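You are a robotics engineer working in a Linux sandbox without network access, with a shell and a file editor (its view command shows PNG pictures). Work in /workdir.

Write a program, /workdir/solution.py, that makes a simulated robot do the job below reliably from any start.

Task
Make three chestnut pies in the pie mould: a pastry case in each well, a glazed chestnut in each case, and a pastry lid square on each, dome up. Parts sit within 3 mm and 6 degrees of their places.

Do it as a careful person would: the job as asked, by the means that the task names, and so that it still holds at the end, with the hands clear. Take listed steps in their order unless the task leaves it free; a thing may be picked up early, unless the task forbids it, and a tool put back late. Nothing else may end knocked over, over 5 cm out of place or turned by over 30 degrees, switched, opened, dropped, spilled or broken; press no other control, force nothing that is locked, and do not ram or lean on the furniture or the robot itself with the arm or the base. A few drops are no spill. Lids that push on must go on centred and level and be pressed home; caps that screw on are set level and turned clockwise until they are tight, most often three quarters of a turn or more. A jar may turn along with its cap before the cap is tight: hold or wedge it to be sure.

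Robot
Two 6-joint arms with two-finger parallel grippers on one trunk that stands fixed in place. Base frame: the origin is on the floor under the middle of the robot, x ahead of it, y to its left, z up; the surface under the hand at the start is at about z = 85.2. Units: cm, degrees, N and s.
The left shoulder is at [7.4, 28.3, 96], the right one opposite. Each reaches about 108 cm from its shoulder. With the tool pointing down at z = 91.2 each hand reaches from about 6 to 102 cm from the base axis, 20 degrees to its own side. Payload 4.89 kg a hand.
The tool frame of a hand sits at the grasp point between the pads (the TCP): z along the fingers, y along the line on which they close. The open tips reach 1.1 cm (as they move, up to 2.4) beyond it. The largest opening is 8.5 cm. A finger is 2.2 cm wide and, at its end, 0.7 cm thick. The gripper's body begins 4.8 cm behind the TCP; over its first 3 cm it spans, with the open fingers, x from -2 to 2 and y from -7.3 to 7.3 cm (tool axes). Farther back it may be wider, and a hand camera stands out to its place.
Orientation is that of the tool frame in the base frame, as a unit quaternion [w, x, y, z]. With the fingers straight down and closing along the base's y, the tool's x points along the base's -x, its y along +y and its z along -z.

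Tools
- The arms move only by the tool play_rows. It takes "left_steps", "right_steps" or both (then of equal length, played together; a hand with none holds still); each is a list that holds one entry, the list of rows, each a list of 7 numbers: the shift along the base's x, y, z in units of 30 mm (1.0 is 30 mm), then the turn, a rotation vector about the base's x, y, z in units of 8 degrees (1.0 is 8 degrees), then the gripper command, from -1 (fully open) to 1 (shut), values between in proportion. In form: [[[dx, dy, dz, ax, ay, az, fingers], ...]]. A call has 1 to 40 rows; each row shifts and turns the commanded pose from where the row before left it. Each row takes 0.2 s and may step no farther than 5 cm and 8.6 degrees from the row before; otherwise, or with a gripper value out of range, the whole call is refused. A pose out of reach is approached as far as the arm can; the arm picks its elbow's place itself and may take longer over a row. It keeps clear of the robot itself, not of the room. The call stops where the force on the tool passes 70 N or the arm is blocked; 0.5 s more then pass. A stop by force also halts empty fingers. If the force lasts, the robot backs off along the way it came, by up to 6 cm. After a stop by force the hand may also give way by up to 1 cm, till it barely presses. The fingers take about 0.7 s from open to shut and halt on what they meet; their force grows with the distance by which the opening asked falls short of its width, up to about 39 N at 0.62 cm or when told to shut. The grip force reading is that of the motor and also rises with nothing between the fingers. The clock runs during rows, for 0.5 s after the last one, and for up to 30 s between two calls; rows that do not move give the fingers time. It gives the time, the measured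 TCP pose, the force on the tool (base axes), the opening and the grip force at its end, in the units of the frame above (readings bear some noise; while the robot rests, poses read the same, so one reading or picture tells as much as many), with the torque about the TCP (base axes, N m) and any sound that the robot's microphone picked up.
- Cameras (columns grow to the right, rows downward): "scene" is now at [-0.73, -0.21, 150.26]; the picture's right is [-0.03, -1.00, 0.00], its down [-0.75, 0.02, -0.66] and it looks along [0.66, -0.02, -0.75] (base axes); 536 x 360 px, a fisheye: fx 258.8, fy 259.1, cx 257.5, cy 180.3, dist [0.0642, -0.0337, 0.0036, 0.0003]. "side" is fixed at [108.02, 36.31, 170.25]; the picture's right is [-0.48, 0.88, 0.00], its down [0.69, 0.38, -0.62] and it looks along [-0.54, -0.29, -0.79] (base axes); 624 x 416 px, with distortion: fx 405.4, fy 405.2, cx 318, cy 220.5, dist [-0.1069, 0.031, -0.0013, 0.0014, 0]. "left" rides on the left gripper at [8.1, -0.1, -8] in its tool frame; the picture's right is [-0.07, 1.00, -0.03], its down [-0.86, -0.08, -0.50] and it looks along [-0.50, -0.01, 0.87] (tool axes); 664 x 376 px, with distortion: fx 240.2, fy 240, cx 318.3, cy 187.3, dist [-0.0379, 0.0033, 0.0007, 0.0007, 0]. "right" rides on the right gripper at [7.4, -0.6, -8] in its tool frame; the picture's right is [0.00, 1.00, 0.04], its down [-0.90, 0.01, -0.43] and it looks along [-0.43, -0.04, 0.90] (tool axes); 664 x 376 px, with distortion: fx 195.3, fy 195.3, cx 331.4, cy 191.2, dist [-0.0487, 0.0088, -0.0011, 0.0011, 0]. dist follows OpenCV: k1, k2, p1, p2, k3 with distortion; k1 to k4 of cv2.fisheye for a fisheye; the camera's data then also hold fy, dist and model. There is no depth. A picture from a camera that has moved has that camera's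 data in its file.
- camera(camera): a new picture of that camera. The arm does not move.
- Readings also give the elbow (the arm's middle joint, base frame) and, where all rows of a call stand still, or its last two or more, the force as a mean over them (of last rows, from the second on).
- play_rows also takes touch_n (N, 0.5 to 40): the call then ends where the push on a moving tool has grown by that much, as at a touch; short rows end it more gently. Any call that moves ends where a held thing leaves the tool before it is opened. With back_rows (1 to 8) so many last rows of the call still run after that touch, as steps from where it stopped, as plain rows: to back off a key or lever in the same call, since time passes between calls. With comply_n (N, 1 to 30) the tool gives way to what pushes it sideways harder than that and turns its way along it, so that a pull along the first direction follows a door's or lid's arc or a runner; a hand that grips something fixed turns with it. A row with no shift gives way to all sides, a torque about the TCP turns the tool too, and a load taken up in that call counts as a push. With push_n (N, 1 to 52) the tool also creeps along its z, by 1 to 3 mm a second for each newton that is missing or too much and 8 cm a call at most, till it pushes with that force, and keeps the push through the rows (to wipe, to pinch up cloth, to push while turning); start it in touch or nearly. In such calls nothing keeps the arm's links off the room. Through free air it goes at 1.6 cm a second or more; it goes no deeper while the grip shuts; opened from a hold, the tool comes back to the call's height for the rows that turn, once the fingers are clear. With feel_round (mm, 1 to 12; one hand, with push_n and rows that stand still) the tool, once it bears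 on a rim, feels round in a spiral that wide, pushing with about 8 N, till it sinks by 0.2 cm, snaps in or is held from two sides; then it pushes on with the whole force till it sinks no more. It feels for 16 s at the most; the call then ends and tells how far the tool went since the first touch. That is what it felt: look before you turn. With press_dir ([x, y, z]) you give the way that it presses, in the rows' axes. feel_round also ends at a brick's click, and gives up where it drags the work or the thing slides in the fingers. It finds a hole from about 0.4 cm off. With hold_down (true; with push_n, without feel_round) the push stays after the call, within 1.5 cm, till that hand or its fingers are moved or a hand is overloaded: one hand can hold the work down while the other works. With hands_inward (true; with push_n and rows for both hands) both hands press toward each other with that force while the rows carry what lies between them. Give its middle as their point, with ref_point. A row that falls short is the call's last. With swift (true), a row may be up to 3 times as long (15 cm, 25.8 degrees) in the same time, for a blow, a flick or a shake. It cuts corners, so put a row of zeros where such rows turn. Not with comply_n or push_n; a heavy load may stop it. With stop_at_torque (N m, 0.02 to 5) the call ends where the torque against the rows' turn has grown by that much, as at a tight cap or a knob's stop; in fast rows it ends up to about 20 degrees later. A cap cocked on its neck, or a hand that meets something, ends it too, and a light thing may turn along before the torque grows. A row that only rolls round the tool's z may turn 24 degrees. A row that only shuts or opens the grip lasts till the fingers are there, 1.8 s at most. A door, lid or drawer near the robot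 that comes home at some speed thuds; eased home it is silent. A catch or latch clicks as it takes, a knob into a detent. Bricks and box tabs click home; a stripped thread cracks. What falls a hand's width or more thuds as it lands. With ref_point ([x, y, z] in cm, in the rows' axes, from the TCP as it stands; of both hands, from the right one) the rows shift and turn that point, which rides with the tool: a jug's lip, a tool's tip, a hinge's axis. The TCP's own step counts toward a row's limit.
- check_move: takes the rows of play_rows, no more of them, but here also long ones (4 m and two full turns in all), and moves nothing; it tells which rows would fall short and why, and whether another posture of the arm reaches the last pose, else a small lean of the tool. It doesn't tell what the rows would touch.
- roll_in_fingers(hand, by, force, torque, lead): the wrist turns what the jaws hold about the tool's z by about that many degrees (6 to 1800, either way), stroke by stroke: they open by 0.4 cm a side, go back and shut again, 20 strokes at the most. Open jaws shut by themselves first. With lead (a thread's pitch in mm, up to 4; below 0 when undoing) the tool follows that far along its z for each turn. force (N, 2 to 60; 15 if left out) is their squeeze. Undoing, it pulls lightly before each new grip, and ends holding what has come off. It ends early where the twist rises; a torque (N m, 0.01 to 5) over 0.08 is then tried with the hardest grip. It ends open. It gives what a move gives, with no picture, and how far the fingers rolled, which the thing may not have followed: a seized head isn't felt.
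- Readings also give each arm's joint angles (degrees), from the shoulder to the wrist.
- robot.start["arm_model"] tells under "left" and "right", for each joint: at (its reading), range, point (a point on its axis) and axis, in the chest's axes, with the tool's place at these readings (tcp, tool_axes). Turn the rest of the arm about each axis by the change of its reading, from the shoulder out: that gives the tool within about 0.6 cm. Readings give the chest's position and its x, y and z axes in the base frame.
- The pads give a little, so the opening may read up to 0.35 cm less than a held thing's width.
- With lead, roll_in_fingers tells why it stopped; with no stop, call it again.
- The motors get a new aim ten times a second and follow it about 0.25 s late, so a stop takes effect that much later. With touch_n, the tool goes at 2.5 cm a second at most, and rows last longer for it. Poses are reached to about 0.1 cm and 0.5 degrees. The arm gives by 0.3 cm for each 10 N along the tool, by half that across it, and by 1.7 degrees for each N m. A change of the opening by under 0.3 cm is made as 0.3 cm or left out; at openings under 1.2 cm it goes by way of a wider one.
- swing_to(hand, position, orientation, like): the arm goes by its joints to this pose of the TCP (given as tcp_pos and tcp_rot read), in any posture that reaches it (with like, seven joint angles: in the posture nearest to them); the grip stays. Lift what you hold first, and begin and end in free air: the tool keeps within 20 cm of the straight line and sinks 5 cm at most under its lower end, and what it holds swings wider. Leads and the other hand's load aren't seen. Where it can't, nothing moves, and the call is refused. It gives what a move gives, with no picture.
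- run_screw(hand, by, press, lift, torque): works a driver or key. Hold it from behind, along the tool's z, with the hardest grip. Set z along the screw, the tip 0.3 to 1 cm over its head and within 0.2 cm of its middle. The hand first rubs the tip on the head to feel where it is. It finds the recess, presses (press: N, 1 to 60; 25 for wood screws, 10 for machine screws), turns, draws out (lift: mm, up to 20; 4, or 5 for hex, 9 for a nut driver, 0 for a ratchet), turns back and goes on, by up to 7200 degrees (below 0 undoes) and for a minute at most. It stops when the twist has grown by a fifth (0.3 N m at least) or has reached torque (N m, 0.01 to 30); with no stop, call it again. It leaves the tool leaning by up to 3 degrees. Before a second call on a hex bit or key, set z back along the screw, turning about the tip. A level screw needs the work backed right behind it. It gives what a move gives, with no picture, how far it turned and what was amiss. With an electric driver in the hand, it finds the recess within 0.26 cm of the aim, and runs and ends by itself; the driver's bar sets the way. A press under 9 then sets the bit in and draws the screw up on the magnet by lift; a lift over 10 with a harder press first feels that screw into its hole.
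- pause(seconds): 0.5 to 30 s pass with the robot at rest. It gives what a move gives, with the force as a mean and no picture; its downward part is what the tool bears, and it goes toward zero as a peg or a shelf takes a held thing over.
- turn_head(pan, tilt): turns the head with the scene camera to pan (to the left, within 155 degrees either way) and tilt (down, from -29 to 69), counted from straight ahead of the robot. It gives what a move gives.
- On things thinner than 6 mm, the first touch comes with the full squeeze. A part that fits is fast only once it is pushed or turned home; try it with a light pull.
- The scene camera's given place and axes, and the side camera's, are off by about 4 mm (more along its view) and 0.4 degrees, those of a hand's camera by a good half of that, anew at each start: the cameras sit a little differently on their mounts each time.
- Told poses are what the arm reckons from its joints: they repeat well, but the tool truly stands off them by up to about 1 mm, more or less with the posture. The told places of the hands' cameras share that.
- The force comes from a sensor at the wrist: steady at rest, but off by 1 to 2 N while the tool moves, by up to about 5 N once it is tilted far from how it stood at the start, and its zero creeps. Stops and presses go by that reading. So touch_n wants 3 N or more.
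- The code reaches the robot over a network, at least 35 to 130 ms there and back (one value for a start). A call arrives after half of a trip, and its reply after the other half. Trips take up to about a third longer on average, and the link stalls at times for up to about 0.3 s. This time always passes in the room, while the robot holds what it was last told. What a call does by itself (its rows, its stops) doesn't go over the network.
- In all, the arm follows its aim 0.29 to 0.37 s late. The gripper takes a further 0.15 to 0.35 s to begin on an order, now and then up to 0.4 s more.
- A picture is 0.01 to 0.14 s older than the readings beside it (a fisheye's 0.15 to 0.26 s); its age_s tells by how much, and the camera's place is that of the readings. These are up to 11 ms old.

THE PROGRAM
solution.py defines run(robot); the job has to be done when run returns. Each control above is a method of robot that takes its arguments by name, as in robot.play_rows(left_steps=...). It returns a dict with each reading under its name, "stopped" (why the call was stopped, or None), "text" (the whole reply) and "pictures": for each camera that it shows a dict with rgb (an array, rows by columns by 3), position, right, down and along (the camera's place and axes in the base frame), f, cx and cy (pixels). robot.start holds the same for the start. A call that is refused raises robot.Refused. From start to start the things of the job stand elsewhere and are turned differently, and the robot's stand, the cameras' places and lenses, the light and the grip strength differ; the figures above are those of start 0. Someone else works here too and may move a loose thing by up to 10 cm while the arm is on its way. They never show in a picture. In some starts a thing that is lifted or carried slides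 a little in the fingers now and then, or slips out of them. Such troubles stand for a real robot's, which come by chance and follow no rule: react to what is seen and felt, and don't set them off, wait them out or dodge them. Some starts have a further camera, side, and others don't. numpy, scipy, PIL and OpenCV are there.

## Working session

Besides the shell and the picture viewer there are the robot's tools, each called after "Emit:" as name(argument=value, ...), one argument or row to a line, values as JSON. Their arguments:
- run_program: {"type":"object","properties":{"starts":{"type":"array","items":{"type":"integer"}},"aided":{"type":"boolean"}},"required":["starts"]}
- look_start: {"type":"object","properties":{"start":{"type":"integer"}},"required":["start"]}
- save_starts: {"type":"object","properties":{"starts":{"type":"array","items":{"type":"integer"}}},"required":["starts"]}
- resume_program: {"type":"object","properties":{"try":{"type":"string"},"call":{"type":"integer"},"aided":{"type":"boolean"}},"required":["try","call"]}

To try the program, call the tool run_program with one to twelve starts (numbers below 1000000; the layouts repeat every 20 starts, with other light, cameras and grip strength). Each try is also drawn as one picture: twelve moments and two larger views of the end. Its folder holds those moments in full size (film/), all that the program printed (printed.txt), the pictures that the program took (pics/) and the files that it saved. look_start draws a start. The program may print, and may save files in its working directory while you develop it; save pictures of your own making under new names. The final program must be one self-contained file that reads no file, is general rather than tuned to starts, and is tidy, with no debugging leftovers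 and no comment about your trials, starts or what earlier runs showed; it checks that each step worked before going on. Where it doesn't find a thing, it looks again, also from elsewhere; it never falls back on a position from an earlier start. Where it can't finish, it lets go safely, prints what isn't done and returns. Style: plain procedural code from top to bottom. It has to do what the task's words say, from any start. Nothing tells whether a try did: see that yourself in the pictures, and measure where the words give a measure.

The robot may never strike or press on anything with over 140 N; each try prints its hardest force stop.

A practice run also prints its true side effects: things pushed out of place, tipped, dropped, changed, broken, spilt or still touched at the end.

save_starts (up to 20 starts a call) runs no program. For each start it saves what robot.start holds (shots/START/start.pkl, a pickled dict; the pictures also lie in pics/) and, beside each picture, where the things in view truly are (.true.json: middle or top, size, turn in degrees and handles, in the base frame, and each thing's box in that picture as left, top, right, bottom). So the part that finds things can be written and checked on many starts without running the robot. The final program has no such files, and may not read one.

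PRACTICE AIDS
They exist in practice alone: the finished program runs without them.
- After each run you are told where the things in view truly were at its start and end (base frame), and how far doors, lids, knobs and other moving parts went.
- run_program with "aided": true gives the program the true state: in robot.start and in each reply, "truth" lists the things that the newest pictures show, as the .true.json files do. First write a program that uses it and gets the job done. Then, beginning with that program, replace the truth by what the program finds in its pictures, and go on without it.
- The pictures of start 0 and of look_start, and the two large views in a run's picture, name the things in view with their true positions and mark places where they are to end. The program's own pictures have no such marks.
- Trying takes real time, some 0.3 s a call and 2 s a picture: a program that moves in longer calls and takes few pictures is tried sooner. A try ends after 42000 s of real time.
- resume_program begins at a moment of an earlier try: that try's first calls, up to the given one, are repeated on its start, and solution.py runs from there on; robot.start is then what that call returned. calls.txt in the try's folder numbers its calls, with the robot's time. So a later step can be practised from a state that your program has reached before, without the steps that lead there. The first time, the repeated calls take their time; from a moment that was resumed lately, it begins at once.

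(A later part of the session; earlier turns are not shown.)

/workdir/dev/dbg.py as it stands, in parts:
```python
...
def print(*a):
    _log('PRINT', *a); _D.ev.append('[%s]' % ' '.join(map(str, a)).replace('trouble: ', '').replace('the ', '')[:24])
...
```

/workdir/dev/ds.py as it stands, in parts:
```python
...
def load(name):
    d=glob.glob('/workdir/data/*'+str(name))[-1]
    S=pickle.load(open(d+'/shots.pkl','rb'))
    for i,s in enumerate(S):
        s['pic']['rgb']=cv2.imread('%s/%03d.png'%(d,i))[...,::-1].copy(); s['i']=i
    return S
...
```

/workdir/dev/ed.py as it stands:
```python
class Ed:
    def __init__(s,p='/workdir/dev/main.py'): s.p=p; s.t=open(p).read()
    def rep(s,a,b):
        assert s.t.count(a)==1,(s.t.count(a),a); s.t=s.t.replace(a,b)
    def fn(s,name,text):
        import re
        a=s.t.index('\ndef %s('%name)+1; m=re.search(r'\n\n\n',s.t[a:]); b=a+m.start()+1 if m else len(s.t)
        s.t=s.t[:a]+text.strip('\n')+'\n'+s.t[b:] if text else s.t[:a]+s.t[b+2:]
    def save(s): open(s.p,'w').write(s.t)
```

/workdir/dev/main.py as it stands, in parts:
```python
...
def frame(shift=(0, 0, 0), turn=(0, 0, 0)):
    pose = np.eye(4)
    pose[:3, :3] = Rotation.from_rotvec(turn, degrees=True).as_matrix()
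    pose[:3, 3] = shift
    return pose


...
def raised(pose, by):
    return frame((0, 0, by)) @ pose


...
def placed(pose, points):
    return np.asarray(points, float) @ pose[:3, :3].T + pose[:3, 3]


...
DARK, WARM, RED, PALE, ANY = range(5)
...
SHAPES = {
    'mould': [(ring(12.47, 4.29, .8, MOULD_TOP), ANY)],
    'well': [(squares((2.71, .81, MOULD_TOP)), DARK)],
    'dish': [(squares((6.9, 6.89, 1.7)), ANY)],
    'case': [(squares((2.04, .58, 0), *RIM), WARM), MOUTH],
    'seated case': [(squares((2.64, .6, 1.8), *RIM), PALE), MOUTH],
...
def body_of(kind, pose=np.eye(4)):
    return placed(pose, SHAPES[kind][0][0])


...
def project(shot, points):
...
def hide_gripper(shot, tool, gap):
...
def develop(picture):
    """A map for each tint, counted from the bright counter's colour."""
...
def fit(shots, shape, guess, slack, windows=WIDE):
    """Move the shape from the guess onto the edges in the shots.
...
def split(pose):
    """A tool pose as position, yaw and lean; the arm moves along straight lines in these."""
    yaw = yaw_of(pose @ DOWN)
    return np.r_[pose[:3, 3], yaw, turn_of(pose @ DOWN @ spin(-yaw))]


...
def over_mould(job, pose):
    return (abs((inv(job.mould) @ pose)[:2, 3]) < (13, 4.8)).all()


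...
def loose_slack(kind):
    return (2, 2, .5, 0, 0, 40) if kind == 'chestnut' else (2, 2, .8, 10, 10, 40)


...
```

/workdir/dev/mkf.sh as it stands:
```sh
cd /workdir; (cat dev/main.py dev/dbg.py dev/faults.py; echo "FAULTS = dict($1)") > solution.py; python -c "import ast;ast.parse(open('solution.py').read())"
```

```bash
cd /workdir && grep "  pic" runs/069_start528/log.txt | awk '$1>40 && $1<140' | tr '\n' ';'; cat > dev/t73.py <<'EOF'
import sys; sys.path.insert(0,'dev')
import pickle,cv2,numpy as np
from main import *
d='data/'+sys.argv[1]; S=pickle.load(open(d+'/shots.pkl','rb')); rows=[]
for i in map(int,sys.argv[2:]):
    s=S[i]; im=cv2.imread('%s/%03d.png'%(d,i)); s['pic']['rgb']=im[...,::-1].copy(); shot=develop(s['pic'])
    rows.append(np.hstack([im]+[cv2.cvtColor(np.clip(shot.maps[t]*300+100,0,255).astype(np.uint8),cv2.COLOR_GRAY2BGR) for t in (WARM,RED)]))
cv2.imwrite('v/maps.png',np.vstack(rows))
EOF
python dev/t73.py 069_start528 5 9 14
```

```text
44   pic 6 bring;48   pic 7 pick;56    pick  -> True;61   pic 8 place;74   pic 9 inspect;78   pic 10 bring;80   pic 11 strays;82   pic 12 survey;86   pic 13 survey;95   pic 14 survey;132   pic 15 bring;134   pic 16 strays;137   pic 17 survey;
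```

View /workdir/v/maps.png

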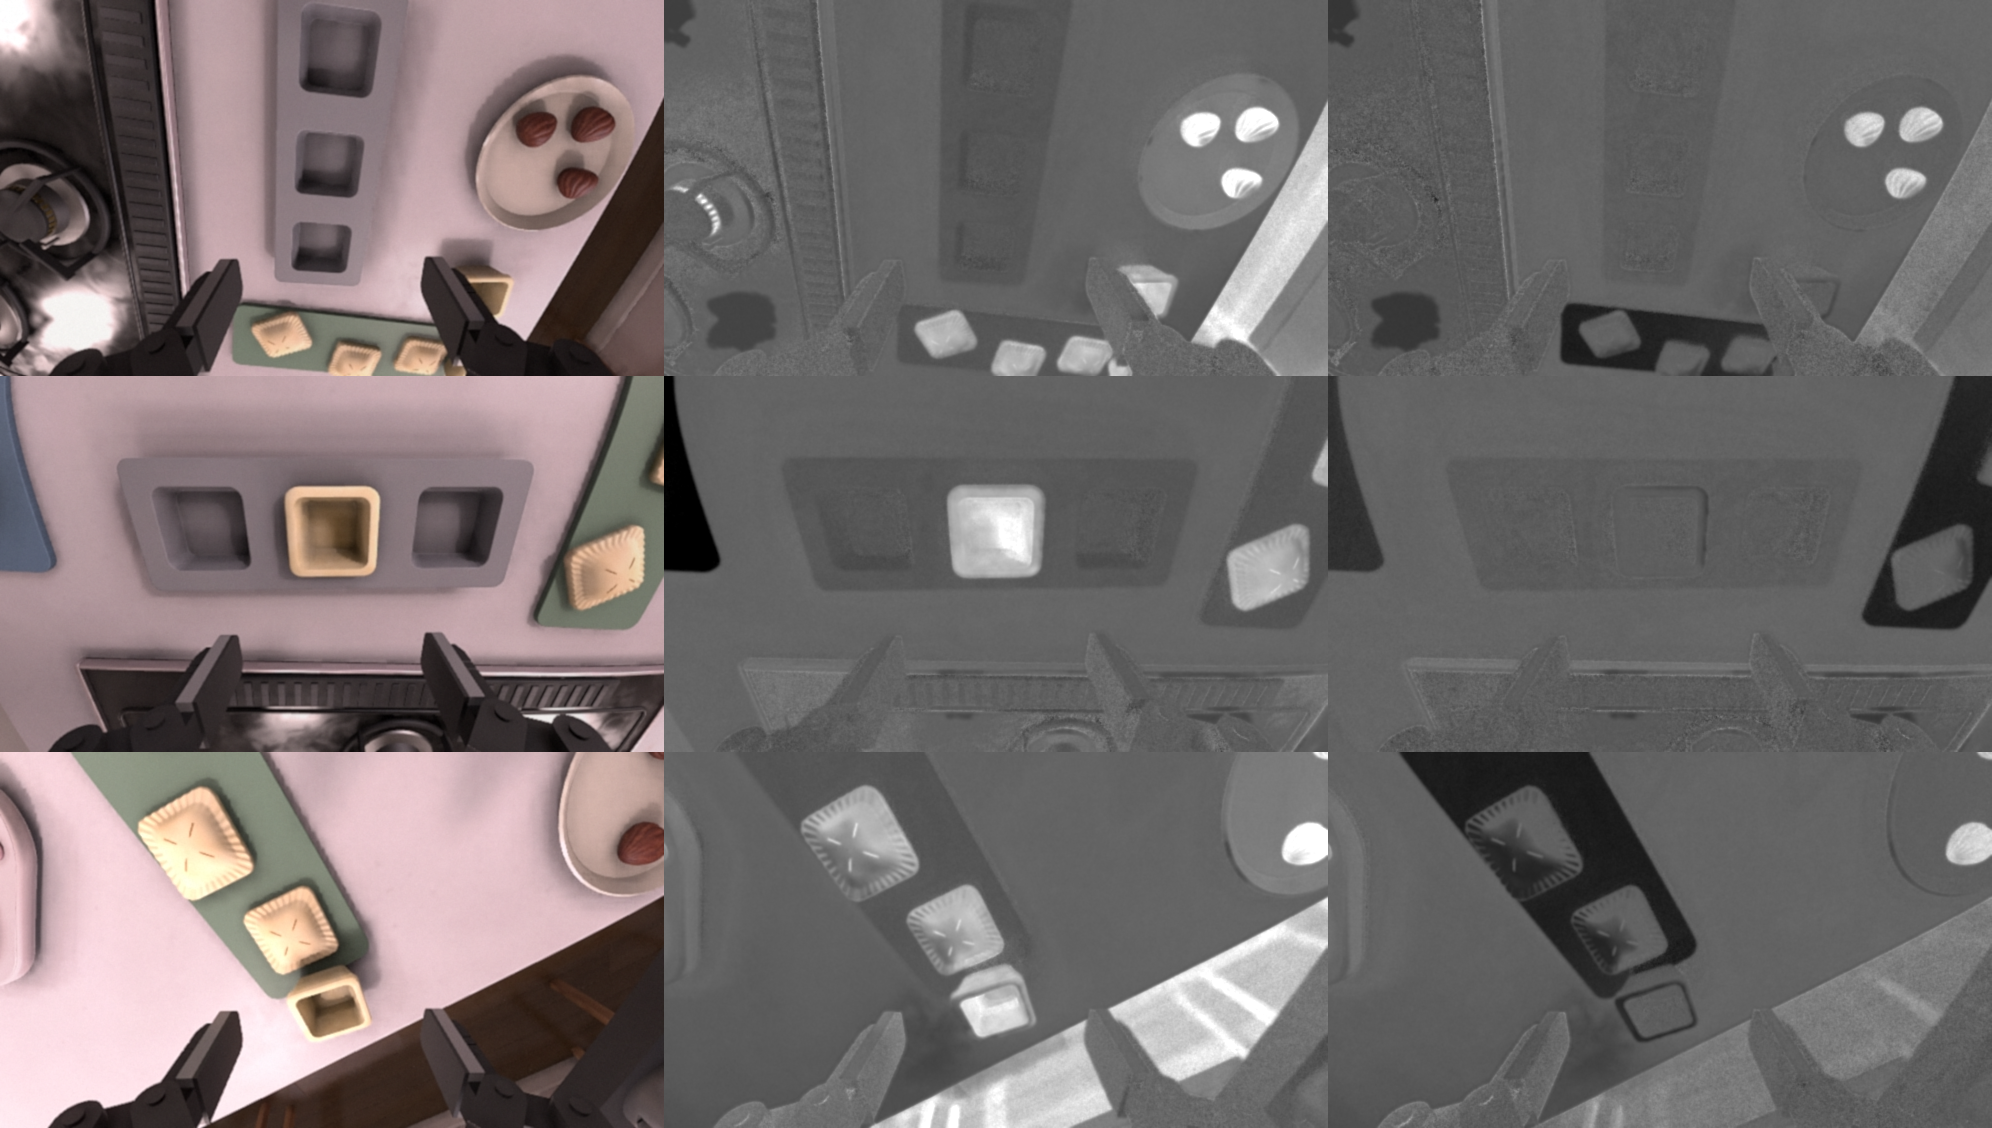

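```bash
cd /workdir && cat > dev/t74.py <<'EOF'
import os; os.environ['OMP_NUM_THREADS']=os.environ['OPENBLAS_NUM_THREADS']='1'
import sys,time; sys.path.insert(0,'dev')
import glob,pickle,cv2,numpy as np,copy
cv2.setNumThreads(1)
from main import *
from multiprocessing import Pool
np.set_printoptions(precision=2,suppress=True,linewidth=200)
def variants(shot):
    yield shot
    for k,lo in ((.75,235),(1,235),(1.3,235),(1,220)):
        s=Record(**vars(shot)); s.maps=list(s.maps)
        s.maps[WARM]=(shot.maps[WARM]-k*np.clip((shot.rgb[...,0]-lo)/10,0,1)*np.minimum(shot.maps[RED],0)).astype(np.float32)
        yield s
def one(d):
    try: S=pickle.load(open(d+'/shots.pkl','rb'))
    except Exception: return []
    R=[]
    for i,s in enumerate(S):
        if not isinstance(s,dict) or s.get('tag') not in ('bring','pick') or not s.get('truth') or 'wells' not in s: continue
        job=Record(mould=s['mould'],wells=s['wells']); shot=None
        for t in s['truth']:
            k=t['name'].split()[-1]
            if k not in ('case','lid') or t['tilt']>2 or over_mould(job,frame(t['centre'])) or norm(t['centre'][:2]-s['tool'][:2,3])>6: continue
            if shot is None:
                s['pic']['rgb']=cv2.imread('%s/%03d.png'%(d,i))[...,::-1].copy()
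                shot=develop(s['pic']); shot.eye=shot.eye@s['mount']; hide_gripper(shot,s['tool'],s['gap'])
            g=raised(frame(t['centre'],(0,0,t['yaw'])),-body_of(k)[:,2].max()/2)
            F=[fit([v],SHAPES[k],g@frame((.3,.2,0),(0,0,5)),loose_slack(k)) for v in variants(shot)]
            R.append([[f.outer for f in F],[norm((f.pose-g)[:3,3]) for f in F]])
    return np.array(R)
if __name__=='__main__':
    ds=sorted(glob.glob('data/0*')); A=[]
    for d,R in zip(ds,Pool(2).map(one,ds)):
        if len(R):
            A.append(R)
            if abs(R[:,0]-R[:,0,:1]).max()>.05 or R[:,0].min()<.7: print(d[5:],len(R),'mean',R[:,0].mean(0),'min',R[:,0].min(0),'err',R[:,1].mean(0))
    A=np.vstack(A); print(len(A),np.percentile(A[:,0],(0,1,5,50),axis=0),np.percentile(A[:,1],(50,95,99),axis=0),sep='\n')
EOF
time python dev/t74.py
```

```text
024_start201 9 mean [0.85 0.86 0.86 0.87 0.87] min [0.71 0.72 0.72 0.73 0.75] err [0.06 0.06 0.06 0.06 0.05]
027_start309 13 mean [0.88 0.88 0.88 0.88 0.88] min [0.64 0.64 0.64 0.64 0.64] err [0.12 0.12 0.12 0.12 0.12]
027_start313 12 mean [0.9 0.9 0.9 0.9 0.9] min [0.66 0.66 0.66 0.66 0.66] err [0.09 0.09 0.09 0.09 0.09]
031_start405 25 mean [0.92 0.95 0.95 0.95 0.95] min [0.62 0.7  0.7  0.7  0.7 ] err [0.17 0.17 0.17 0.17 0.17]
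031_start414 25 mean [0.91 0.91 0.91 0.91 0.91] min [0.48 0.48 0.48 0.48 0.48] err [0.14 0.14 0.14 0.14 0.14]
031_start418 97 mean [0.98 0.98 0.98 0.98 0.98] min [0.88 0.95 0.96 0.96 0.96] err [0.04 0.04 0.04 0.04 0.04]
036_start504 48 mean [0.94 0.94 0.94 0.93 0.95] min [0.62 0.62 0.58 0.56 0.69] err [0.23 0.23 0.23 0.23 0.23]
042_start313 12 mean [0.9 0.9 0.9 0.9 0.9] min [0.68 0.68 0.68 0.68 0.68] err [0.09 0.09 0.09 0.09 0.09]
042_start410 13 mean [0.95 0.99 0.99 0.99 0.99] min [0.64 0.95 0.95 0.95 0.95] err [0.21 0.14 0.14 0.14 0.14]
042_start504 12 mean [0.92 0.93 0.93 0.93 0.94] min [0.55 0.55 0.55 0.55 0.55] err [0.09 0.09 0.09 0.09 0.09]
043_start412 17 mean [0.97 0.97 0.97 0.98 0.98] min [0.85 0.88 0.89 0.89 0.92] err [0.09 0.09 0.09 0.09 0.09]
043_start417 27 mean [0.81 0.81 0.81 0.81 0.81] min [0.22 0.22 0.22 0.22 0.22] err [0.24 0.24 0.25 0.24 0.24]
043_start419 20 mean [0.95 0.98 0.98 0.98 0.98] min [0.58 0.86 0.87 0.88 0.88] err [0.11 0.06 0.06 0.06 0.06]
065_start913 16 mean [0.89 0.89 0.89 0.89 0.89] min [0.4 0.4 0.4 0.4 0.4] err [0.16 0.16 0.16 0.16 0.16]
068_start521 12 mean [0.9 0.9 0.9 0.9 0.9] min [0.69 0.69 0.69 0.69 0.7 ] err [0.09 0.09 0.09 0.09 0.09]
068_start522 21 mean [0.91 0.92 0.92 0.92 0.92] min [0.71 0.71 0.71 0.71 0.71] err [0.07 0.07 0.07 0.07 0.07]
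068_start524 19 mean [0.97 0.98 0.98 0.98 0.98] min [0.86 0.93 0.93 0.93 0.93] err [0.09 0.09 0.09 0.09 0.09]
068_start525 12 mean [0.87 0.94 0.95 0.95 0.95] min [0.37 0.8  0.79 0.8  0.81] err [0.1 0.1 0.1 0.1 0.1]
068_start527 18 mean [0.91 0.92 0.92 0.92 0.93] min [0.59 0.59 0.59 0.59 0.59] err [0.12 0.12 0.12 0.12 0.12]
069_start528 13 mean [0.86 0.92 0.92 0.92 0.93] min [0.6  0.71 0.72 0.7  0.7 ] err [0.09 0.09 0.09 0.09 0.09]
069_start553 14 mean [0.96 0.96 0.96 0.96 0.96] min [0.84 0.84 0.84 0.84 0.84] err [0.09 0.09 0.09 0.09 0.09]
993
[[0.22 0.22 0.22 0.22 0.22]
 [0.54 0.57 0.57 0.56 0.57]
 [0.77 0.81 0.81 0.81 0.81]
 [0.98 0.98 0.98 0.98 0.98]]
[[0.1  0.1  0.1  0.1  0.1 ]
 [0.23 0.23 0.23 0.23 0.23]
 [0.53 0.5  0.5  0.5  0.5 ]]
real	1m6.707s
user	1m55.810s
sys	0m1.450s
```

```bash
cd /workdir && python - <<'EOF'
import sys; sys.path.insert(0,'dev')
from ed import Ed
e=Ed()
e.rep('''30)], 0)
    return Record(eye=eye''','''30)], 0)
    # Bright pastry overflows the red channel; give back the red that it lacks there.
    maps[..., WARM] -= np.clip((rgb[..., 0] - 220) / 10, 0, 1) * np.minimum(maps[..., RED], 0)
    return Record(eye=eye''')
e.save()
EOF
cat > dev/t75.py <<'EOF'
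import sys,time; sys.path.insert(0,'dev')
import glob,pickle,cv2,numpy as np,copy
from main import *
ims=[]
for r in '043_start417 031_start414 027_start309 042_start504 068_start527 065_start913 027_start313 068_start521'.split():
    d='data/'+r; S=pickle.load(open(d+'/shots.pkl','rb')); C=[]
    for i,s in enumerate(S):
        if s.get('tag') not in ('bring','pick') or not s.get('truth'): continue
        job=Record(mould=s['mould'],wells=s['wells'])
        for t in s['truth']:
            k=t['name'].split()[-1]
            if k not in ('case','lid') or t['tilt']>2 or over_mould(job,frame(t['centre'])) or norm(t['centre'][:2]-s['tool'][:2,3])>6: continue
            s['pic']['rgb']=cv2.imread('%s/%03d.png'%(d,i))[...,::-1].copy()
            shot=develop(s['pic']); shot.eye=shot.eye@s['mount']; hide_gripper(shot,s['tool'],s['gap'])
            g=raised(frame(t['centre'],(0,0,t['yaw'])),-body_of(k)[:,2].max()/2)
            f=fit([shot],SHAPES[k],g@frame((.3,.2,0),(0,0,5)),loose_slack(k)); C.append((f.outer,i,k,f,shot))
    o,i,k,f,shot=min(C,key=lambda c:c[0]); print(r,i,k,o,S[i]['tag'],S[i]['hand'])
    u=project(shot,placed(f.pose,(0,0,1.4))); cr=lambda a:cv2.resize(cv2.getRectSubPix(a,(160,160),tuple(map(float,u))),None,fx=2,fy=2)
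    m=cv2.cvtColor(np.clip(shot.maps[WARM]*300+100,0,255).astype(np.uint8),cv2.COLOR_GRAY2BGR)
    m=cr(m); cv2.polylines(m,[cv2.convexHull(((project(shot,body_of(k,f.pose))-u+80)*2).round().astype(np.int32))],True,(0,255,0),1)
    ims.append(np.vstack([cr(shot.lens['rgb'][...,::-1].copy()),m]))
cv2.imwrite('v/low.png',np.vstack([np.hstack(ims[:4]),np.hstack(ims[4:])]))
EOF
python dev/t75.py
```

```text
043_start417 71 case 0.22056974345007266 pick left
031_start414 43 lid 0.4789069211963466 pick left
027_start309 6 case 0.6398166479305573 bring left
042_start504 7 case 0.5502890161271359 pick left
068_start527 10 case 0.5949103994895084 bring left
065_start913 51 case 0.4014104928053086 bring left
027_start313 14 case 0.6623481857876412 bring left
068_start521 15 case 0.6986488190294665 pick left
```

View /workdir/v/low.png

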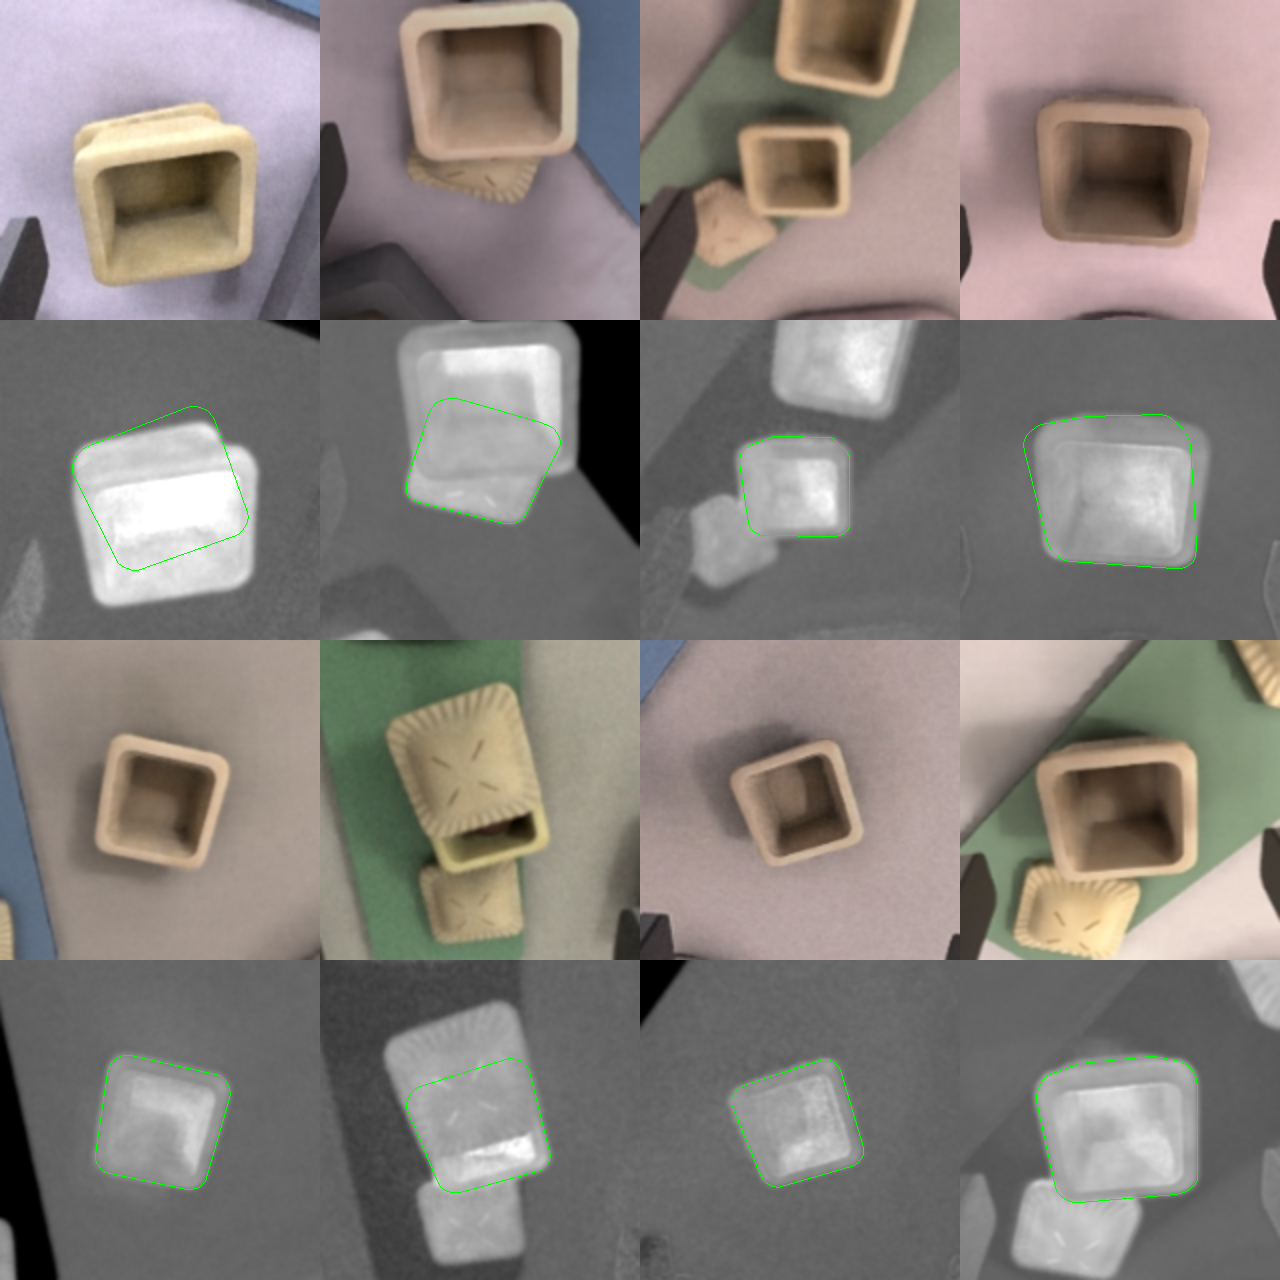

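```bash
cd /workdir && sh dev/mkf.sh "lid=2, case=1, chestnut=1, tilted=0"
```

```text
(no output)
```

Emit:
run_program(
  starts=[534,535,537,538,539,528],
  aided=true,
)

```text
start 534: the program ran to its end; ended at 957 s after 554 calls; force stops 0; side effects: none; picture: runs/070_start534/film.png
truly, at the start (base frame, cm): pie mould middle [71.7, 0.6, 85.2], turned 93.0 degrees; pastry case middle [74.3, -20.0, 86.1], turned -41.0 degrees; glazed chestnut middle [60.0, 4.7, 85.6], turned -105.0 degrees; pastry lid middle [58.7, -25.6, 85.6], turned -105.0 degrees; pastry case middle [56.2, 22.9, 86.1], turned -35.0 degrees; glazed chestnut middle [56.4, 6.7, 85.6], turned -40.0 degrees; pastry lid middle [66.4, -24.8, 85.6], turned 16.0 degrees; pastry case middle [63.0, 28.8, 86.1], turned 159.0 degrees; glazed chestnut middle [57.6, 1.4, 85.6], turned 8.0 degrees; pastry lid middle [46.5, 23.6, 85.6], turned -87.0 degrees; blue board middle [56.3, 27.0, 84.4], turned 99.0 degrees; green board middle [67.3, -22.7, 84.4], turned 100.0 degrees; shallow chestnut dish middle [57.1, 4.5, 84.9], turned 110.0 degrees; kitchen scale middle [68.7, 45.2, 85.2], turned 104.0 degrees; scale power button middle [74.0, 41.3, 85.8], slid to -0.0 (shut 0.0, open 0.2); scale tare button middle [71.0, 50.5, 85.8], slid to -0.0 (shut 0.0, open 0.2)
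truly, at the end (base frame, cm): pie mould middle [71.7, 0.6, 85.2], turned 93.0 degrees; pastry case middle [72.2, -7.6, 85.9], turned 3.0 degrees; glazed chestnut middle [71.8, 0.5, 85.9], turned -88.0 degrees; pastry lid middle [71.8, 0.5, 88.3], turned -86.0 degrees; pastry case middle [71.3, 8.7, 85.9], turned 3.0 degrees; glazed chestnut middle [71.4, 8.7, 85.9], turned -90.0 degrees; pastry lid middle [72.2, -7.6, 88.3], turned 94.0 degrees; pastry case middle [71.7, 0.5, 85.9], turned -87.0 degrees; glazed chestnut middle [72.3, -7.6, 85.9], turned -87.0 degrees; pastry lid middle [71.3, 8.8, 88.3], turned -86.0 degrees; kitchen scale middle [68.7, 45.2, 85.2], turned 104.0 degrees; scale tare button middle [71.0, 50.5, 85.8], slid to -0.0 (shut 0.0, open 0.2)
truly, parts that move: scale power button slides from 0 (shut) to 2 (open) mm: -0 at the start, -0 to -0 on the way, -0 at the end; scale tare button slides from 0 (shut) to 2 (open) mm: -0 at the start, -0 to -0 on the way, -0 at the end
M ca C F drop [a case slipped out of fi] / !check !check !check ca S(t45 true t46 d0.1) U(c6 l15 r0) slip ca ca ca / ch D ch drop [a chestnut slipped out o] / !check !check !check ch S(t175 true t0 d0.4) N ch S(t3 true t0 d0.1) N N N N ch S(t57 true t50 d0.1) U(c3 l55 r0) ch S(t175 true t0 d0.5) N / li li drop [a lid slipped out of fin] / !check !check li S(t0 true t0 d0.2) U(c-0 l0 r0) li li li li drop [a lid slipped out of fin] / !check li li /
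OK 0.13 0.11 0.05 | 0.21/y-3 0.15 0.13 | 0.08 0.14 0.02 | 120 pics

start 535: the program ran to its end; ended at 1014 s after 570 calls; force stops 0; side effects: none; picture: runs/070_start535/film.png
truly, at the start (base frame, cm): pie mould middle [65.6, -13.9, 86.9], turned 46.0 degrees; pastry case middle [55.4, 15.7, 87.2], turned -119.0 degrees; glazed chestnut middle [50.4, -1.6, 87.3], turned 97.0 degrees; pastry lid middle [79.5, 0.1, 87.3], turned 137.0 degrees; pastry case middle [79.1, 26.5, 87.2], turned -121.0 degrees; glazed chestnut middle [47.7, 3.1, 87.3], turned 155.0 degrees; pastry lid middle [46.7, -25.3, 87.3], turned -81.0 degrees; pastry case middle [38.7, -21.6, 87.8], turned 33.0 degrees; glazed chestnut middle [46.1, -2.7, 87.3], turned 104.0 degrees; pastry lid middle [52.7, -31.5, 87.3], turned -112.0 degrees; shallow chestnut dish middle [48.5, 1.1, 86.6], turned 67.0 degrees; green board middle [46.3, -26.8, 86.1], turned 47.0 degrees; blue board middle [74.4, 6.0, 86.1], turned 57.0 degrees; large pan support middle [91.3, -44.4, 88.4], turned 60.0 degrees
truly, at the end (base frame, cm): pie mould middle [65.6, -13.9, 86.9], turned 46.0 degrees; pastry case middle [59.9, -19.7, 87.6], turned -134.0 degrees; glazed chestnut middle [59.9, -19.7, 87.6], turned 41.0 degrees; pastry lid middle [60.0, -19.8, 90.0], turned 136.0 degrees; pastry case middle [71.3, -8.0, 87.6], turned -135.0 degrees; glazed chestnut middle [71.3, -8.1, 87.6], turned -131.0 degrees; pastry lid middle [65.7, -13.9, 90.0], turned -44.0 degrees; pastry case middle [65.7, -13.8, 87.6], turned 46.0 degrees; glazed chestnut middle [65.5, -14.0, 87.6], turned 45.0 degrees; pastry lid middle [71.4, -8.1, 90.0], turned -134.0 degrees; green board middle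 [46.3, -26.8, 86.1], turned 47.0 degrees
truly, parts that move: scale tare button slides from 0 (shut) to 2 (open) mm: -0 at the start, -0 to -0 on the way, -0 at the end; scale power button slides from 0 (shut) to 2 (open) mm: -0 at the start, -0 to -0 on the way, -0 at the end
M ca C F drop [a case slipped out of fi] / !check !check !check ca ca ca S(none true t0 d13.2) / ch drop [a chestnut slipped out o] / !check !check !check ch S(t100 true t101 d0.2) U(c12 l60 r-35) T T T ch S(t178 true t0 d0.5) N ch S(t2 true t0 d0.1) D T !pick ch S(t3 true t0 d0.1) N N N ch S(t2 true t0 d0.1) D ch S(t177 true t0 d0.4) N N / li drop [a lid slipped out of fin] / !check !check !check li drop [a lid slipped out of fin] / !check !check !check li S(t179) U(c11 l60 r-100) slip li li li li /
OK 0.06 0.15 0.09 | 0.09/y3 0.15 0.09/y-5 | 0.11 0.10 0.12 | 125 pics

start 537: the program ran to its end; ended at 1243 s after 674 calls; force stops 0; side effects: none; picture: runs/070_start537/film.png
truly, at the start (base frame, cm): pie mould middle [69.1, -10.9, 85.5], turned -132.0 degrees; pastry case middle [79.3, 23.1, 85.8], turned -53.0 degrees; glazed chestnut middle [52.8, -7.0, 85.9], turned 95.0 degrees; pastry lid middle [43.5, -14.9, 85.9], turned 129.0 degrees; pastry case middle [68.8, 6.2, 85.8], turned -50.0 degrees; glazed chestnut middle [51.3, 0.3, 85.9], turned 114.0 degrees; pastry lid middle [50.1, -22.2, 85.9], turned 43.0 degrees; pastry case middle [85.0, 1.1, 86.4], turned -11.0 degrees; glazed chestnut middle [48.4, -6.5, 85.9], turned -49.0 degrees; pastry lid middle [57.9, -26.9, 85.9], turned -47.0 degrees; green board middle [51.4, -22.8, 84.7], turned 51.0 degrees; shallow chestnut dish middle [51.7, -3.6, 85.2], turned 38.0 degrees
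truly, at the end (base frame, cm): pie mould middle [69.1, -10.9, 85.5], turned -132.0 degrees; pastry case middle [69.2, -10.9, 86.2], turned -132.0 degrees; glazed chestnut middle [69.2, -10.9, 86.2], turned 45.0 degrees; pastry lid middle [74.7, -4.9, 88.6], turned 138.0 degrees; pastry case middle [63.7, -17.0, 86.2], turned -42.0 degrees; glazed chestnut middle [63.6, -16.9, 86.2], turned 50.0 degrees; pastry lid middle [63.7, -17.0, 88.6], turned 48.0 degrees; pastry case middle [74.7, -4.9, 86.2], turned -42.0 degrees; glazed chestnut middle [74.7, -4.9, 86.2], turned -131.0 degrees; pastry lid middle [69.2, -10.9, 88.6], turned -132.0 degrees
truly, parts that move: scale power button slides from 0 (shut) to 2 (open) mm: -0 at the start, -0 to -0 on the way, -0 at the end; scale tare button slides from 0 (shut) to 2 (open) mm: -0 at the start, -0 to -0 on the way, -0 at the end
M ca C F ca ca / ch D ch D ch D ch drop [a chestnut slipped out o] / !check !check !check ch S(t144 true t146 d0.1) U(c9 l60 r-65) ch S(t175 true t0 d0.5) N N ch S(t1 true t0 d0.1) N N N ch S(t1 true t0 d0.1) N N / li drop [a lid slipped out of fin] / !check !check !check li S(t30 true t30 d0.0) U(c-0 l25 r0) [fingers found no lid] li !pick li !pick li !pick li !pick li !pick li !pick li !pick li !pick li S(t0 true t0 d0.1) U(c-0 l0 r0) li li li li li drop [a lid slipped out of fin] / !check !check li S(t15 true t15 d0.1) U(c2 l-10 r0) li li li li /
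OK 0.12 0.11 0.13 | 0.09 0.11 0.13 | 0.11 0.10 0.12 | 160 pics

start 538: the program ran to its end; ended at 1284 s after 674 calls; force stops 0; side effects: none; picture: runs/070_start538/film.png
truly, at the start (base frame, cm): pie mould middle [59.6, 30.1, 85.2], turned -101.0 degrees; pastry case middle [54.8, 53.7, 86.1], turned -26.0 degrees; glazed chestnut middle [43.9, 18.8, 85.6], turned 149.0 degrees; pastry lid middle [42.3, 4.0, 85.6], turned 25.0 degrees; pastry case middle [46.1, 40.7, 85.5], turned -2.0 degrees; glazed chestnut middle [43.1, 25.6, 85.6], turned -136.0 degrees; pastry lid middle [35.1, 59.1, 85.6], turned -132.0 degrees; pastry case middle [50.4, 3.9, 86.1], turned 102.0 degrees; glazed chestnut middle [39.9, 20.3, 85.6], turned -121.0 degrees; pastry lid middle [60.8, 2.4, 85.6], turned 166.0 degrees; green board middle [50.4, 3.9, 84.4], turned 79.0 degrees; shallow chestnut dish middle [41.8, 22.1, 84.9], turned 69.0 degrees; blue board middle [44.1, 55.5, 84.4], turned 86.0 degrees; kitchen scale middle [58.1, 72.3, 85.2], turned 140.0 degrees
truly, at the end (base frame, cm): pie mould middle [59.6, 30.1, 85.2], turned -101.0 degrees; pastry case middle [61.3, 38.2, 85.9], turned -101.0 degrees; glazed chestnut middle [58.0, 22.1, 85.9], turned 75.0 degrees; pastry lid middle [59.7, 30.0, 88.3], turned 78.0 degrees; pastry case middle [59.6, 30.2, 85.9], turned -11.0 degrees; glazed chestnut middle [59.6, 30.3, 85.9], turned -112.0 degrees; pastry lid middle [57.9, 22.1, 88.3], turned 168.0 degrees; pastry case middle [57.9, 22.1, 85.9], turned 79.0 degrees; glazed chestnut middle [61.3, 38.2, 85.9], turned 80.0 degrees; pastry lid middle [61.2, 38.1, 88.3], turned 78.0 degrees; blue board middle [44.1, 55.5, 84.4], turned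 86.0 degrees; kitchen scale middle [58.1, 72.3, 85.2], turned 140.0 degrees; scale tare button middle [56.7, 77.8, 85.8], slid to -0.0 (shut 0.0, open 0.2)
truly, parts that move: scale tare button slides from 0 (shut) to 2 (open) mm: -0 at the start, -0 to -0 on the way, -0 at the end; scale power button slides from 0 (shut) to 2 (open) mm: -0 at the start, -0 to -0 on the way, -0 at the end
M ca C F drop [a case slipped out of fi] / !check !check !check ca S(t76 true t76 d0.1) U(c1 l60 r0) ca ca ca / ch drop [a chestnut slipped out o] / !check !check !check ch S(t52 true t50 d0.1) U(c4 l30 r0) ch S(t178 true t0 d0.4) N T ch S(t2 true t0 d0.1) D ch S(t2 true t0 d0.1) N N ch S(t2 true t0 d0.1) D ch S(t4 true t0 d0.1) N N / li drop [a lid slipped out of fin] / !check !check !check li S(t0 true t0 d0.1) U(c0 l0 r0) li li li li slip T li li li li li drop [a lid slipped out of fin] / !check li !pick li !pick li S(t0 true t0 d0.1) U(c-0 l0 r0) slip li S(t0 true t0 d0.1) U(c-0 l0 r0) li li li /
OK 0.10 0.11 0.11 | 0.07/y-4 0.21/y-11 0.11 | 0.08 0.14 0.05 | 159 pics

start 539: the program ran to its end; ended at 1073 s after 561 calls; force stops 0; side effects: none; picture: runs/070_start539/film.png
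truly, at the start (base frame, cm): pie mould middle [83.9, -8.9, 86.1], turned 76.0 degrees; pastry case middle [74.7, -36.3, 87.0], turned -159.0 degrees; glazed chestnut middle [74.2, -11.1, 86.5], turned -116.0 degrees; pastry lid middle [71.1, 12.3, 86.5], turned -87.0 degrees; pastry case middle [67.7, 4.3, 86.4], turned -169.0 degrees; glazed chestnut middle [68.1, -8.2, 86.5], turned -170.0 degrees; pastry lid middle [80.7, 12.1, 86.5], turned 12.0 degrees; pastry case middle [66.6, -35.8, 87.0], turned 23.0 degrees; glazed chestnut middle [67.1, -13.0, 86.5], turned -176.0 degrees; pastry lid middle [86.5, -36.6, 86.5], turned 139.0 degrees; blue board middle [69.7, 14.4, 85.3], turned 88.0 degrees; shallow chestnut dish middle [69.5, -10.7, 85.8], turned 75.0 degrees; green board middle [76.0, -34.5, 85.3], turned 92.0 degrees
truly, at the end (base frame, cm): pie mould middle [83.9, -8.9, 86.1], turned 76.0 degrees; pastry case middle [84.0, -8.8, 86.8], turned 166.0 degrees; glazed chestnut middle [81.9, -16.8, 86.8], turned -116.0 degrees; pastry lid middle [84.1, -8.9, 89.2], turned -103.0 degrees; pastry case middle [81.9, -16.9, 86.8], turned 167.0 degrees; glazed chestnut middle [85.9, -0.8, 86.8], turned 75.0 degrees; pastry lid middle [86.0, -0.8, 89.2], turned -103.0 degrees; pastry case middle [85.9, -0.8, 86.8], turned -14.0 degrees; glazed chestnut middle [83.9, -8.8, 86.8], turned 74.0 degrees; pastry lid middle [82.0, -16.8, 89.2], turned 167.0 degrees
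truly, parts that move: scale power button slides from 0 (shut) to 2 (open) mm: -0 at the start, -0 to -0 on the way, -0 at the end; scale tare button slides from 0 (shut) to 2 (open) mm: -0 at the start, -0 to -0 on the way, -0 at the end
M ca C F ca drop [a case slipped out of fi] / !check !check ca S(t0 true t0 d0.1) U(c-1 l0 r0) ca ca / ch D ch N ch D ch drop [a chestnut slipped out o] / !check !check ch S(t3 true t0 d0.1) D ch S(t3 true t0 d0.1) N N N ch S(t178 true t0 d0.5) N N N / li slip [a lid slipped out of fin] / !check !check !check li li li li drop [a lid slipped out of fin] / !check li S(t7 true t7 d0.1) U(c3 l0 r0) li li /
OK 0.10 0.15 0.16 | 0.12/y-12 0.11 0.16 | 0.07 0.20 0.22 | 120 pics

start 528: the program ran to its end; ended at 923 s after 542 calls; force stops 0; side effects: none; picture: runs/070_start528/film.png
truly, at the start (base frame, cm): pie mould middle [61.7, 1.0, 86.1], turned 49.0 degrees; pastry case middle [62.8, 32.8, 86.8], turned 122.0 degrees; glazed chestnut middle [45.7, 8.7, 86.5], turned 89.0 degrees; pastry lid middle [66.9, 28.1, 86.5], turned -140.0 degrees; pastry case middle [57.0, 21.6, 86.4], turned -35.0 degrees; glazed chestnut middle [44.4, 15.7, 86.5], turned -41.0 degrees; pastry lid middle [74.1, 23.7, 86.5], turned -51.0 degrees; pastry case middle [42.5, -16.2, 87.0], turned -72.0 degrees; glazed chestnut middle [41.9, 11.1, 86.5], turned -74.0 degrees; pastry lid middle [78.3, 14.8, 86.5], turned 165.0 degrees; blue board middle [37.3, -10.8, 85.3], turned 46.0 degrees; shallow chestnut dish middle [45.3, 12.4, 85.8], turned 35.0 degrees; small pan support middle [85.6, -10.8, 87.6], turned 46.0 degrees; green board middle [73.6, 21.7, 85.3], turned 45.0 degrees; scale power button middle [87.0, 26.8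, 86.7], slid to -0.0 (shut 0.0, open 0.2); large pan support middle [87.6, -31.6, 87.7], turned 47.0 degrees
truly, at the end (base frame, cm): pie mould middle [61.7, 1.0, 86.1], turned 49.0 degrees; pastry case middle [67.1, 7.1, 86.8], turned 139.0 degrees; glazed chestnut middle [61.7, 1.1, 86.8], turned 51.0 degrees; pastry lid middle [67.2, 7.1, 89.2], turned -130.0 degrees; pastry case middle [61.8, 1.0, 86.8], turned -41.0 degrees; glazed chestnut middle [56.3, -5.3, 86.8], turned -133.0 degrees; pastry lid middle [61.8, 0.9, 89.2], turned -131.0 degrees; pastry case middle [56.3, -5.2, 86.8], turned -41.0 degrees; glazed chestnut middle [67.1, 7.1, 86.8], turned -125.0 degrees; pastry lid middle [56.4, -5.3, 89.2], turned 139.0 degrees
truly, parts that move: scale power button slides from 0 (shut) to 2 (open) mm: -0 at the start, -0 to -0 on the way, -0 at the end; scale tare button slides from 0 (shut) to 2 (open) mm: -0 at the start, -0 to -0 on the way, -0 at the end
M ca C F ca ca drop [a case slipped out of fi] / !check ca / ch D ch D ch drop [a chestnut slipped out o] / !check !check !check ch ch S(t146 true t146 d0.1) U(c12 l-20 r95) ch S(t147 true t146 d0.1) U(c10 l60 r-65) ch S(t1 true t0 d0.1) ch S(t1 true t0 d0.0) N ch S(t2 true t0 d0.1) N N / li li li drop [a lid slipped out of fin] / !check li li drop [a lid slipped out of fin] / !check li S(t1 true t0 d0.1) U(c0 l0 r0) slip li li /
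OK 0.05 0.11 0.10 | 0.13 0.11 0.10/y6 | 0.14 0.14 0.14 | 114 pics
```

```bash
cd /workdir; cp dev/main.py dev/main_v13.py; cp dev/main.py solution.py; grep -v " track " runs/070_start537/log.txt | sed -n '/SURVEY  lid/,$p' | cut -c1-240 | head -75
```

```text
691 SURVEY  lid <66.15 -5.96 86.26 y0.0 t0.0> [B, B, B, B, B, B]
699   pic 76 survey
704   pic 77 survey
712   pic 78 survey
712    stray <66.23 -5.63 86.26 y0.0 t0.0>
712    stray <66.18 -5.68 86.26 y0.0 t0.0>
712    survey [65.8  -5.5  86.46] (t30 true t30 d0.0)
712 LAY_ASIDE  lid <66.13 -5.80 85.68 y-42.3 t29.6> []
712    plan_lift lift(c-0 <65.93 -5.62 87.35 y-42.2 t4.6> q0 lean25 tilt0 bite0.7)
726    grip 6.60 6.64 0.1 [0.5, -0.4, -0.7] <65.59 -5.36 92.82 y-42.2 t4.6> err [-0.02  0.    0.06]
734    grip 5.25 5.25 0.2 [1.1, -0.2, -0.2] <65.88 -5.66 87.42 y-42.2 t4.6> err [-0.05 -0.04  0.07]
735    grip 5.25 5.25 0.1 [1.1, -0.3, 0.0] <65.88 -5.66 87.42 y-42.2 t4.6> err [-0.05 -0.04  0.07]
738    grip 4.95 4.93 0.0 [0.9, -0.7, -0.5] <65.88 -5.66 87.42 y-42.2 t4.6> err [-0.05 -0.04  0.07]
741    grip 6.60 6.64 0.1 [1.2, -0.4, -0.3] <65.88 -5.66 87.42 y-42.2 t4.6> err [-0.05 -0.04  0.07]
742 PRINT trouble: the fingers found no lid
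742 BRING  lid [(45 -15 0.77), (58 -27 1.00), (73 -4 2.00), (66 -6 2.00), (69 -11 3.00)]
745   pic 79 bring
745    spot_parts lid -> [<67.60 1.07 86.26 y48.1 t7.8> o0.47 i0.86 s0.62, <69.17 -10.84 87.08 y46.8 t6.9> o0.90 i0.32 s1.00, <63.68 -16.98 86.81 y48.0 t0.3> o0.95 i0.20 s1.00, <74.73 -4.82 86.91 y47.1 t4.3> o0.73 i0.26 s1.00]
748   pic 80 strays
748    spot_parts lid -> [<69.14 -10.81 87.08 y47.1 t1.1> o0.93 i0.27 s1.00, <67.35 1.09 87.10 y43.8 t7.5> o0.38 i0.78 s1.00, <63.62 -16.86 87.10 y48.6 t2.4> o0.94 i0.20 s1.00, <57.84 -25.92 86.31 y43.4 t4.5> o0.72 i0.28 s1.00]
748    stray None
756   pic 81 inspect
756    inspect ('chestnut', 0) <0.06 0.01 0.80 y1.6 t0.0> 0 85.06 y48.9 t0.0> o0.89 i0.89 s1.00 TRUE [-0.01 -0.02 -0.05  2.21  0.  ]
756    check  -> True
756 PICK  lid way(left c1 <67.60 1.07 86.26 y48.1 t7.8> q270 lean0 w0) 
760   pic 82 pick
760    pick  -> False
760 BRING  lid [(45 -15 0.77), (58 -27 1.00), (73 -4 2.00), (66 -6 2.00), (68 1 2.00), (69 -11 3.00)]
764   pic 83 bring
764    spot_parts lid -> [<67.59 1.08 86.27 y48.2 t8.2> o0.47 i0.84 s0.62, <69.17 -10.83 87.03 y47.0 t4.2> o0.94 i0.23 s1.00, <63.67 -16.98 86.77 y48.2 t1.0> o0.97 i0.18 s1.00, <74.84 -4.71 86.74 y45.8 t7.6> o0.65 i0.40 s1.00]
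766   pic 84 strays
766    spot_parts lid -> [<69.16 -10.79 87.02 y47.3 t1.8> o0.92 i0.27 s1.00, <63.65 -16.86 87.01 y48.0 t0.7> o0.96 i0.15 s1.00, <67.36 1.11 87.11 y43.9 t7.6> o0.37 i0.73 s1.00, <57.85 -25.85 86.39 y44.1 t4.9> o0.76 i0.23 s1.00, <74.59 -4.81
766    stray None
774   pic 85 inspect
774    inspect ('chestnut', 0) <0.04 -0.00 0.80 y1.5 t0.0> 9 85.06 y48.9 t0.0> o0.90 i0.90 s1.00 TRUE [-0.01 -0.03 -0.05  2.23  0.  ]
774    check  -> True
774 PICK  lid way(left c1 <67.59 1.08 86.27 y48.2 t8.2> q270 lean0 w0) 
778   pic 86 pick
778    pick  -> False
778 BRING  lid [(45 -15 0.77), (58 -27 1.00), (73 -4 2.00), (66 -6 2.00), (68 1 2.00), (69 -11 3.00)]
781   pic 87 bring
781    spot_parts lid -> [<67.58 1.06 86.29 y48.2 t7.9> o0.48 i0.83 s0.64, <69.16 -10.84 87.02 y46.9 t3.8> o0.95 i0.30 s1.00, <63.66 -16.97 86.81 y47.8 t0.7> o0.95 i0.13 s1.00, <74.81 -4.74 86.79 y45.8 t7.5> o0.66 i0.38 s1.00]
784   pic 88 strays
784    spot_parts lid -> [<69.17 -10.82 87.04 y47.4 t0.7> o0.95 i0.27 s1.00, <67.37 1.08 87.08 y43.9 t7.7> o0.39 i0.75 s1.00, <63.65 -16.90 87.02 y48.3 t0.8> o0.93 i0.18 s1.00, <57.88 -25.88 86.38 y43.5 t4.6> o0.77 i0.28 s1.00]
784    stray None
792   pic 89 inspect
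792    inspect ('chestnut', 0) <0.04 0.01 0.80 y-1.6 t0.0> 0 85.06 y46.2 t0.0> o0.94 i0.94 s1.00 TRUE [-0.01 -0.03 -0.05  2.24  0.  ]
792    check  -> True
792 PICK  lid way(left c1 <67.58 1.06 86.29 y48.2 t7.9> q270 lean0 w0) 
796   pic 90 pick
796    pick  -> False
796 BRING  lid [(45 -15 0.77), (58 -27 1.00), (73 -4 2.00), (66 -6 2.00), (68 1 2.00), (69 -11 3.00)]
799   pic 91 bring
799    spot_parts lid -> [<67.57 1.04 86.33 y48.2 t8.1> o0.45 i0.85 s0.62, <69.17 -10.83 87.04 y47.0 t3.8> o0.95 i0.26 s1.00, <63.67 -16.93 86.94 y48.4 t1.8> o0.96 i0.18 s1.00, <74.78 -4.75 86.82 y46.2 t6.5> o0.68 i0.35 s1.00]
801   pic 92 strays
801    spot_parts lid -> [<69.17 -10.80 87.02 y47.1 t1.2> o0.92 i0.26 s1.00, <67.37 1.08 87.10 y43.8 t7.4> o0.38 i0.75 s1.00, <63.65 -16.87 87.03 y48.6 t2.8> o0.94 i0.16 s1.00, <57.90 -25.83 86.35 y42.8 t4.1> o0.73 i0.37 s1.00]
801    stray None
810   pic 93 inspect
810    inspect ('chestnut', 0) <0.05 0.01 0.80 y0.9 t0.0> 7 85.06 y48.7 t0.0> o0.93 i0.93 s1.00 TRUE [-0.01 -0.03 -0.05  2.25  0.  ]
810    check  -> True
810 PICK  lid way(left c1 <67.57 1.04 86.33 y48.2 t8.1> q270 lean0 w0) 
814   pic 94 pick
814    pick  -> False
814 BRING  lid [(45 -15 0.77), (58 -27 1.00), (73 -4 2.00), (66 -6 2.00), (68 1 2.00), (69 -11 3.00)]
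817   pic 95 bring
817    spot_parts lid -> [<67.59 1.06 86.26 y48.1 t7.6> o0.49 i0.84 s0.62, <69.17 -10.84 87.05 y46.8 t4.6> o0.95 i0.24 s1.00, <63.66 -16.96 86.86 y47.8 t0.5> o0.98 i0.15 s1.00, <74.82 -4.73 86.76 y46.0 t7.5> o0.65 i0.39 s1.00]
819   pic 96 strays
819    spot_parts lid -> [<69.14 -10.81 87.05 y46.8 t0.5> o0.93 i0.20 s1.00, <67.33 1.06 87.16 y43.9 t7.3> o0.38 i0.72 s1.00, <63.63 -16.88 87.03 y48.1 t1.0> o0.93 i0.17 s1.00, <57.87 -25.88 86.34 y42.9 t4.3> o0.75 i0.32 s1.00]
819    stray None
828   pic 97 inspect
828    inspect ('chestnut', 0) <0.06 0.03 0.80 y2.5 t0.0> 6 85.06 y50.3 t0.0> o0.87 i0.87 s1.00 TRUE [-0.01 -0.03 -0.05  2.21  0.  ]
828    check  -> True
828 PICK  lid way(left c1 <67.59 1.06 86.26 y48.1 t7.6> q270 lean0 w0) 
831   pic 98 pick
831    pick  -> False
```

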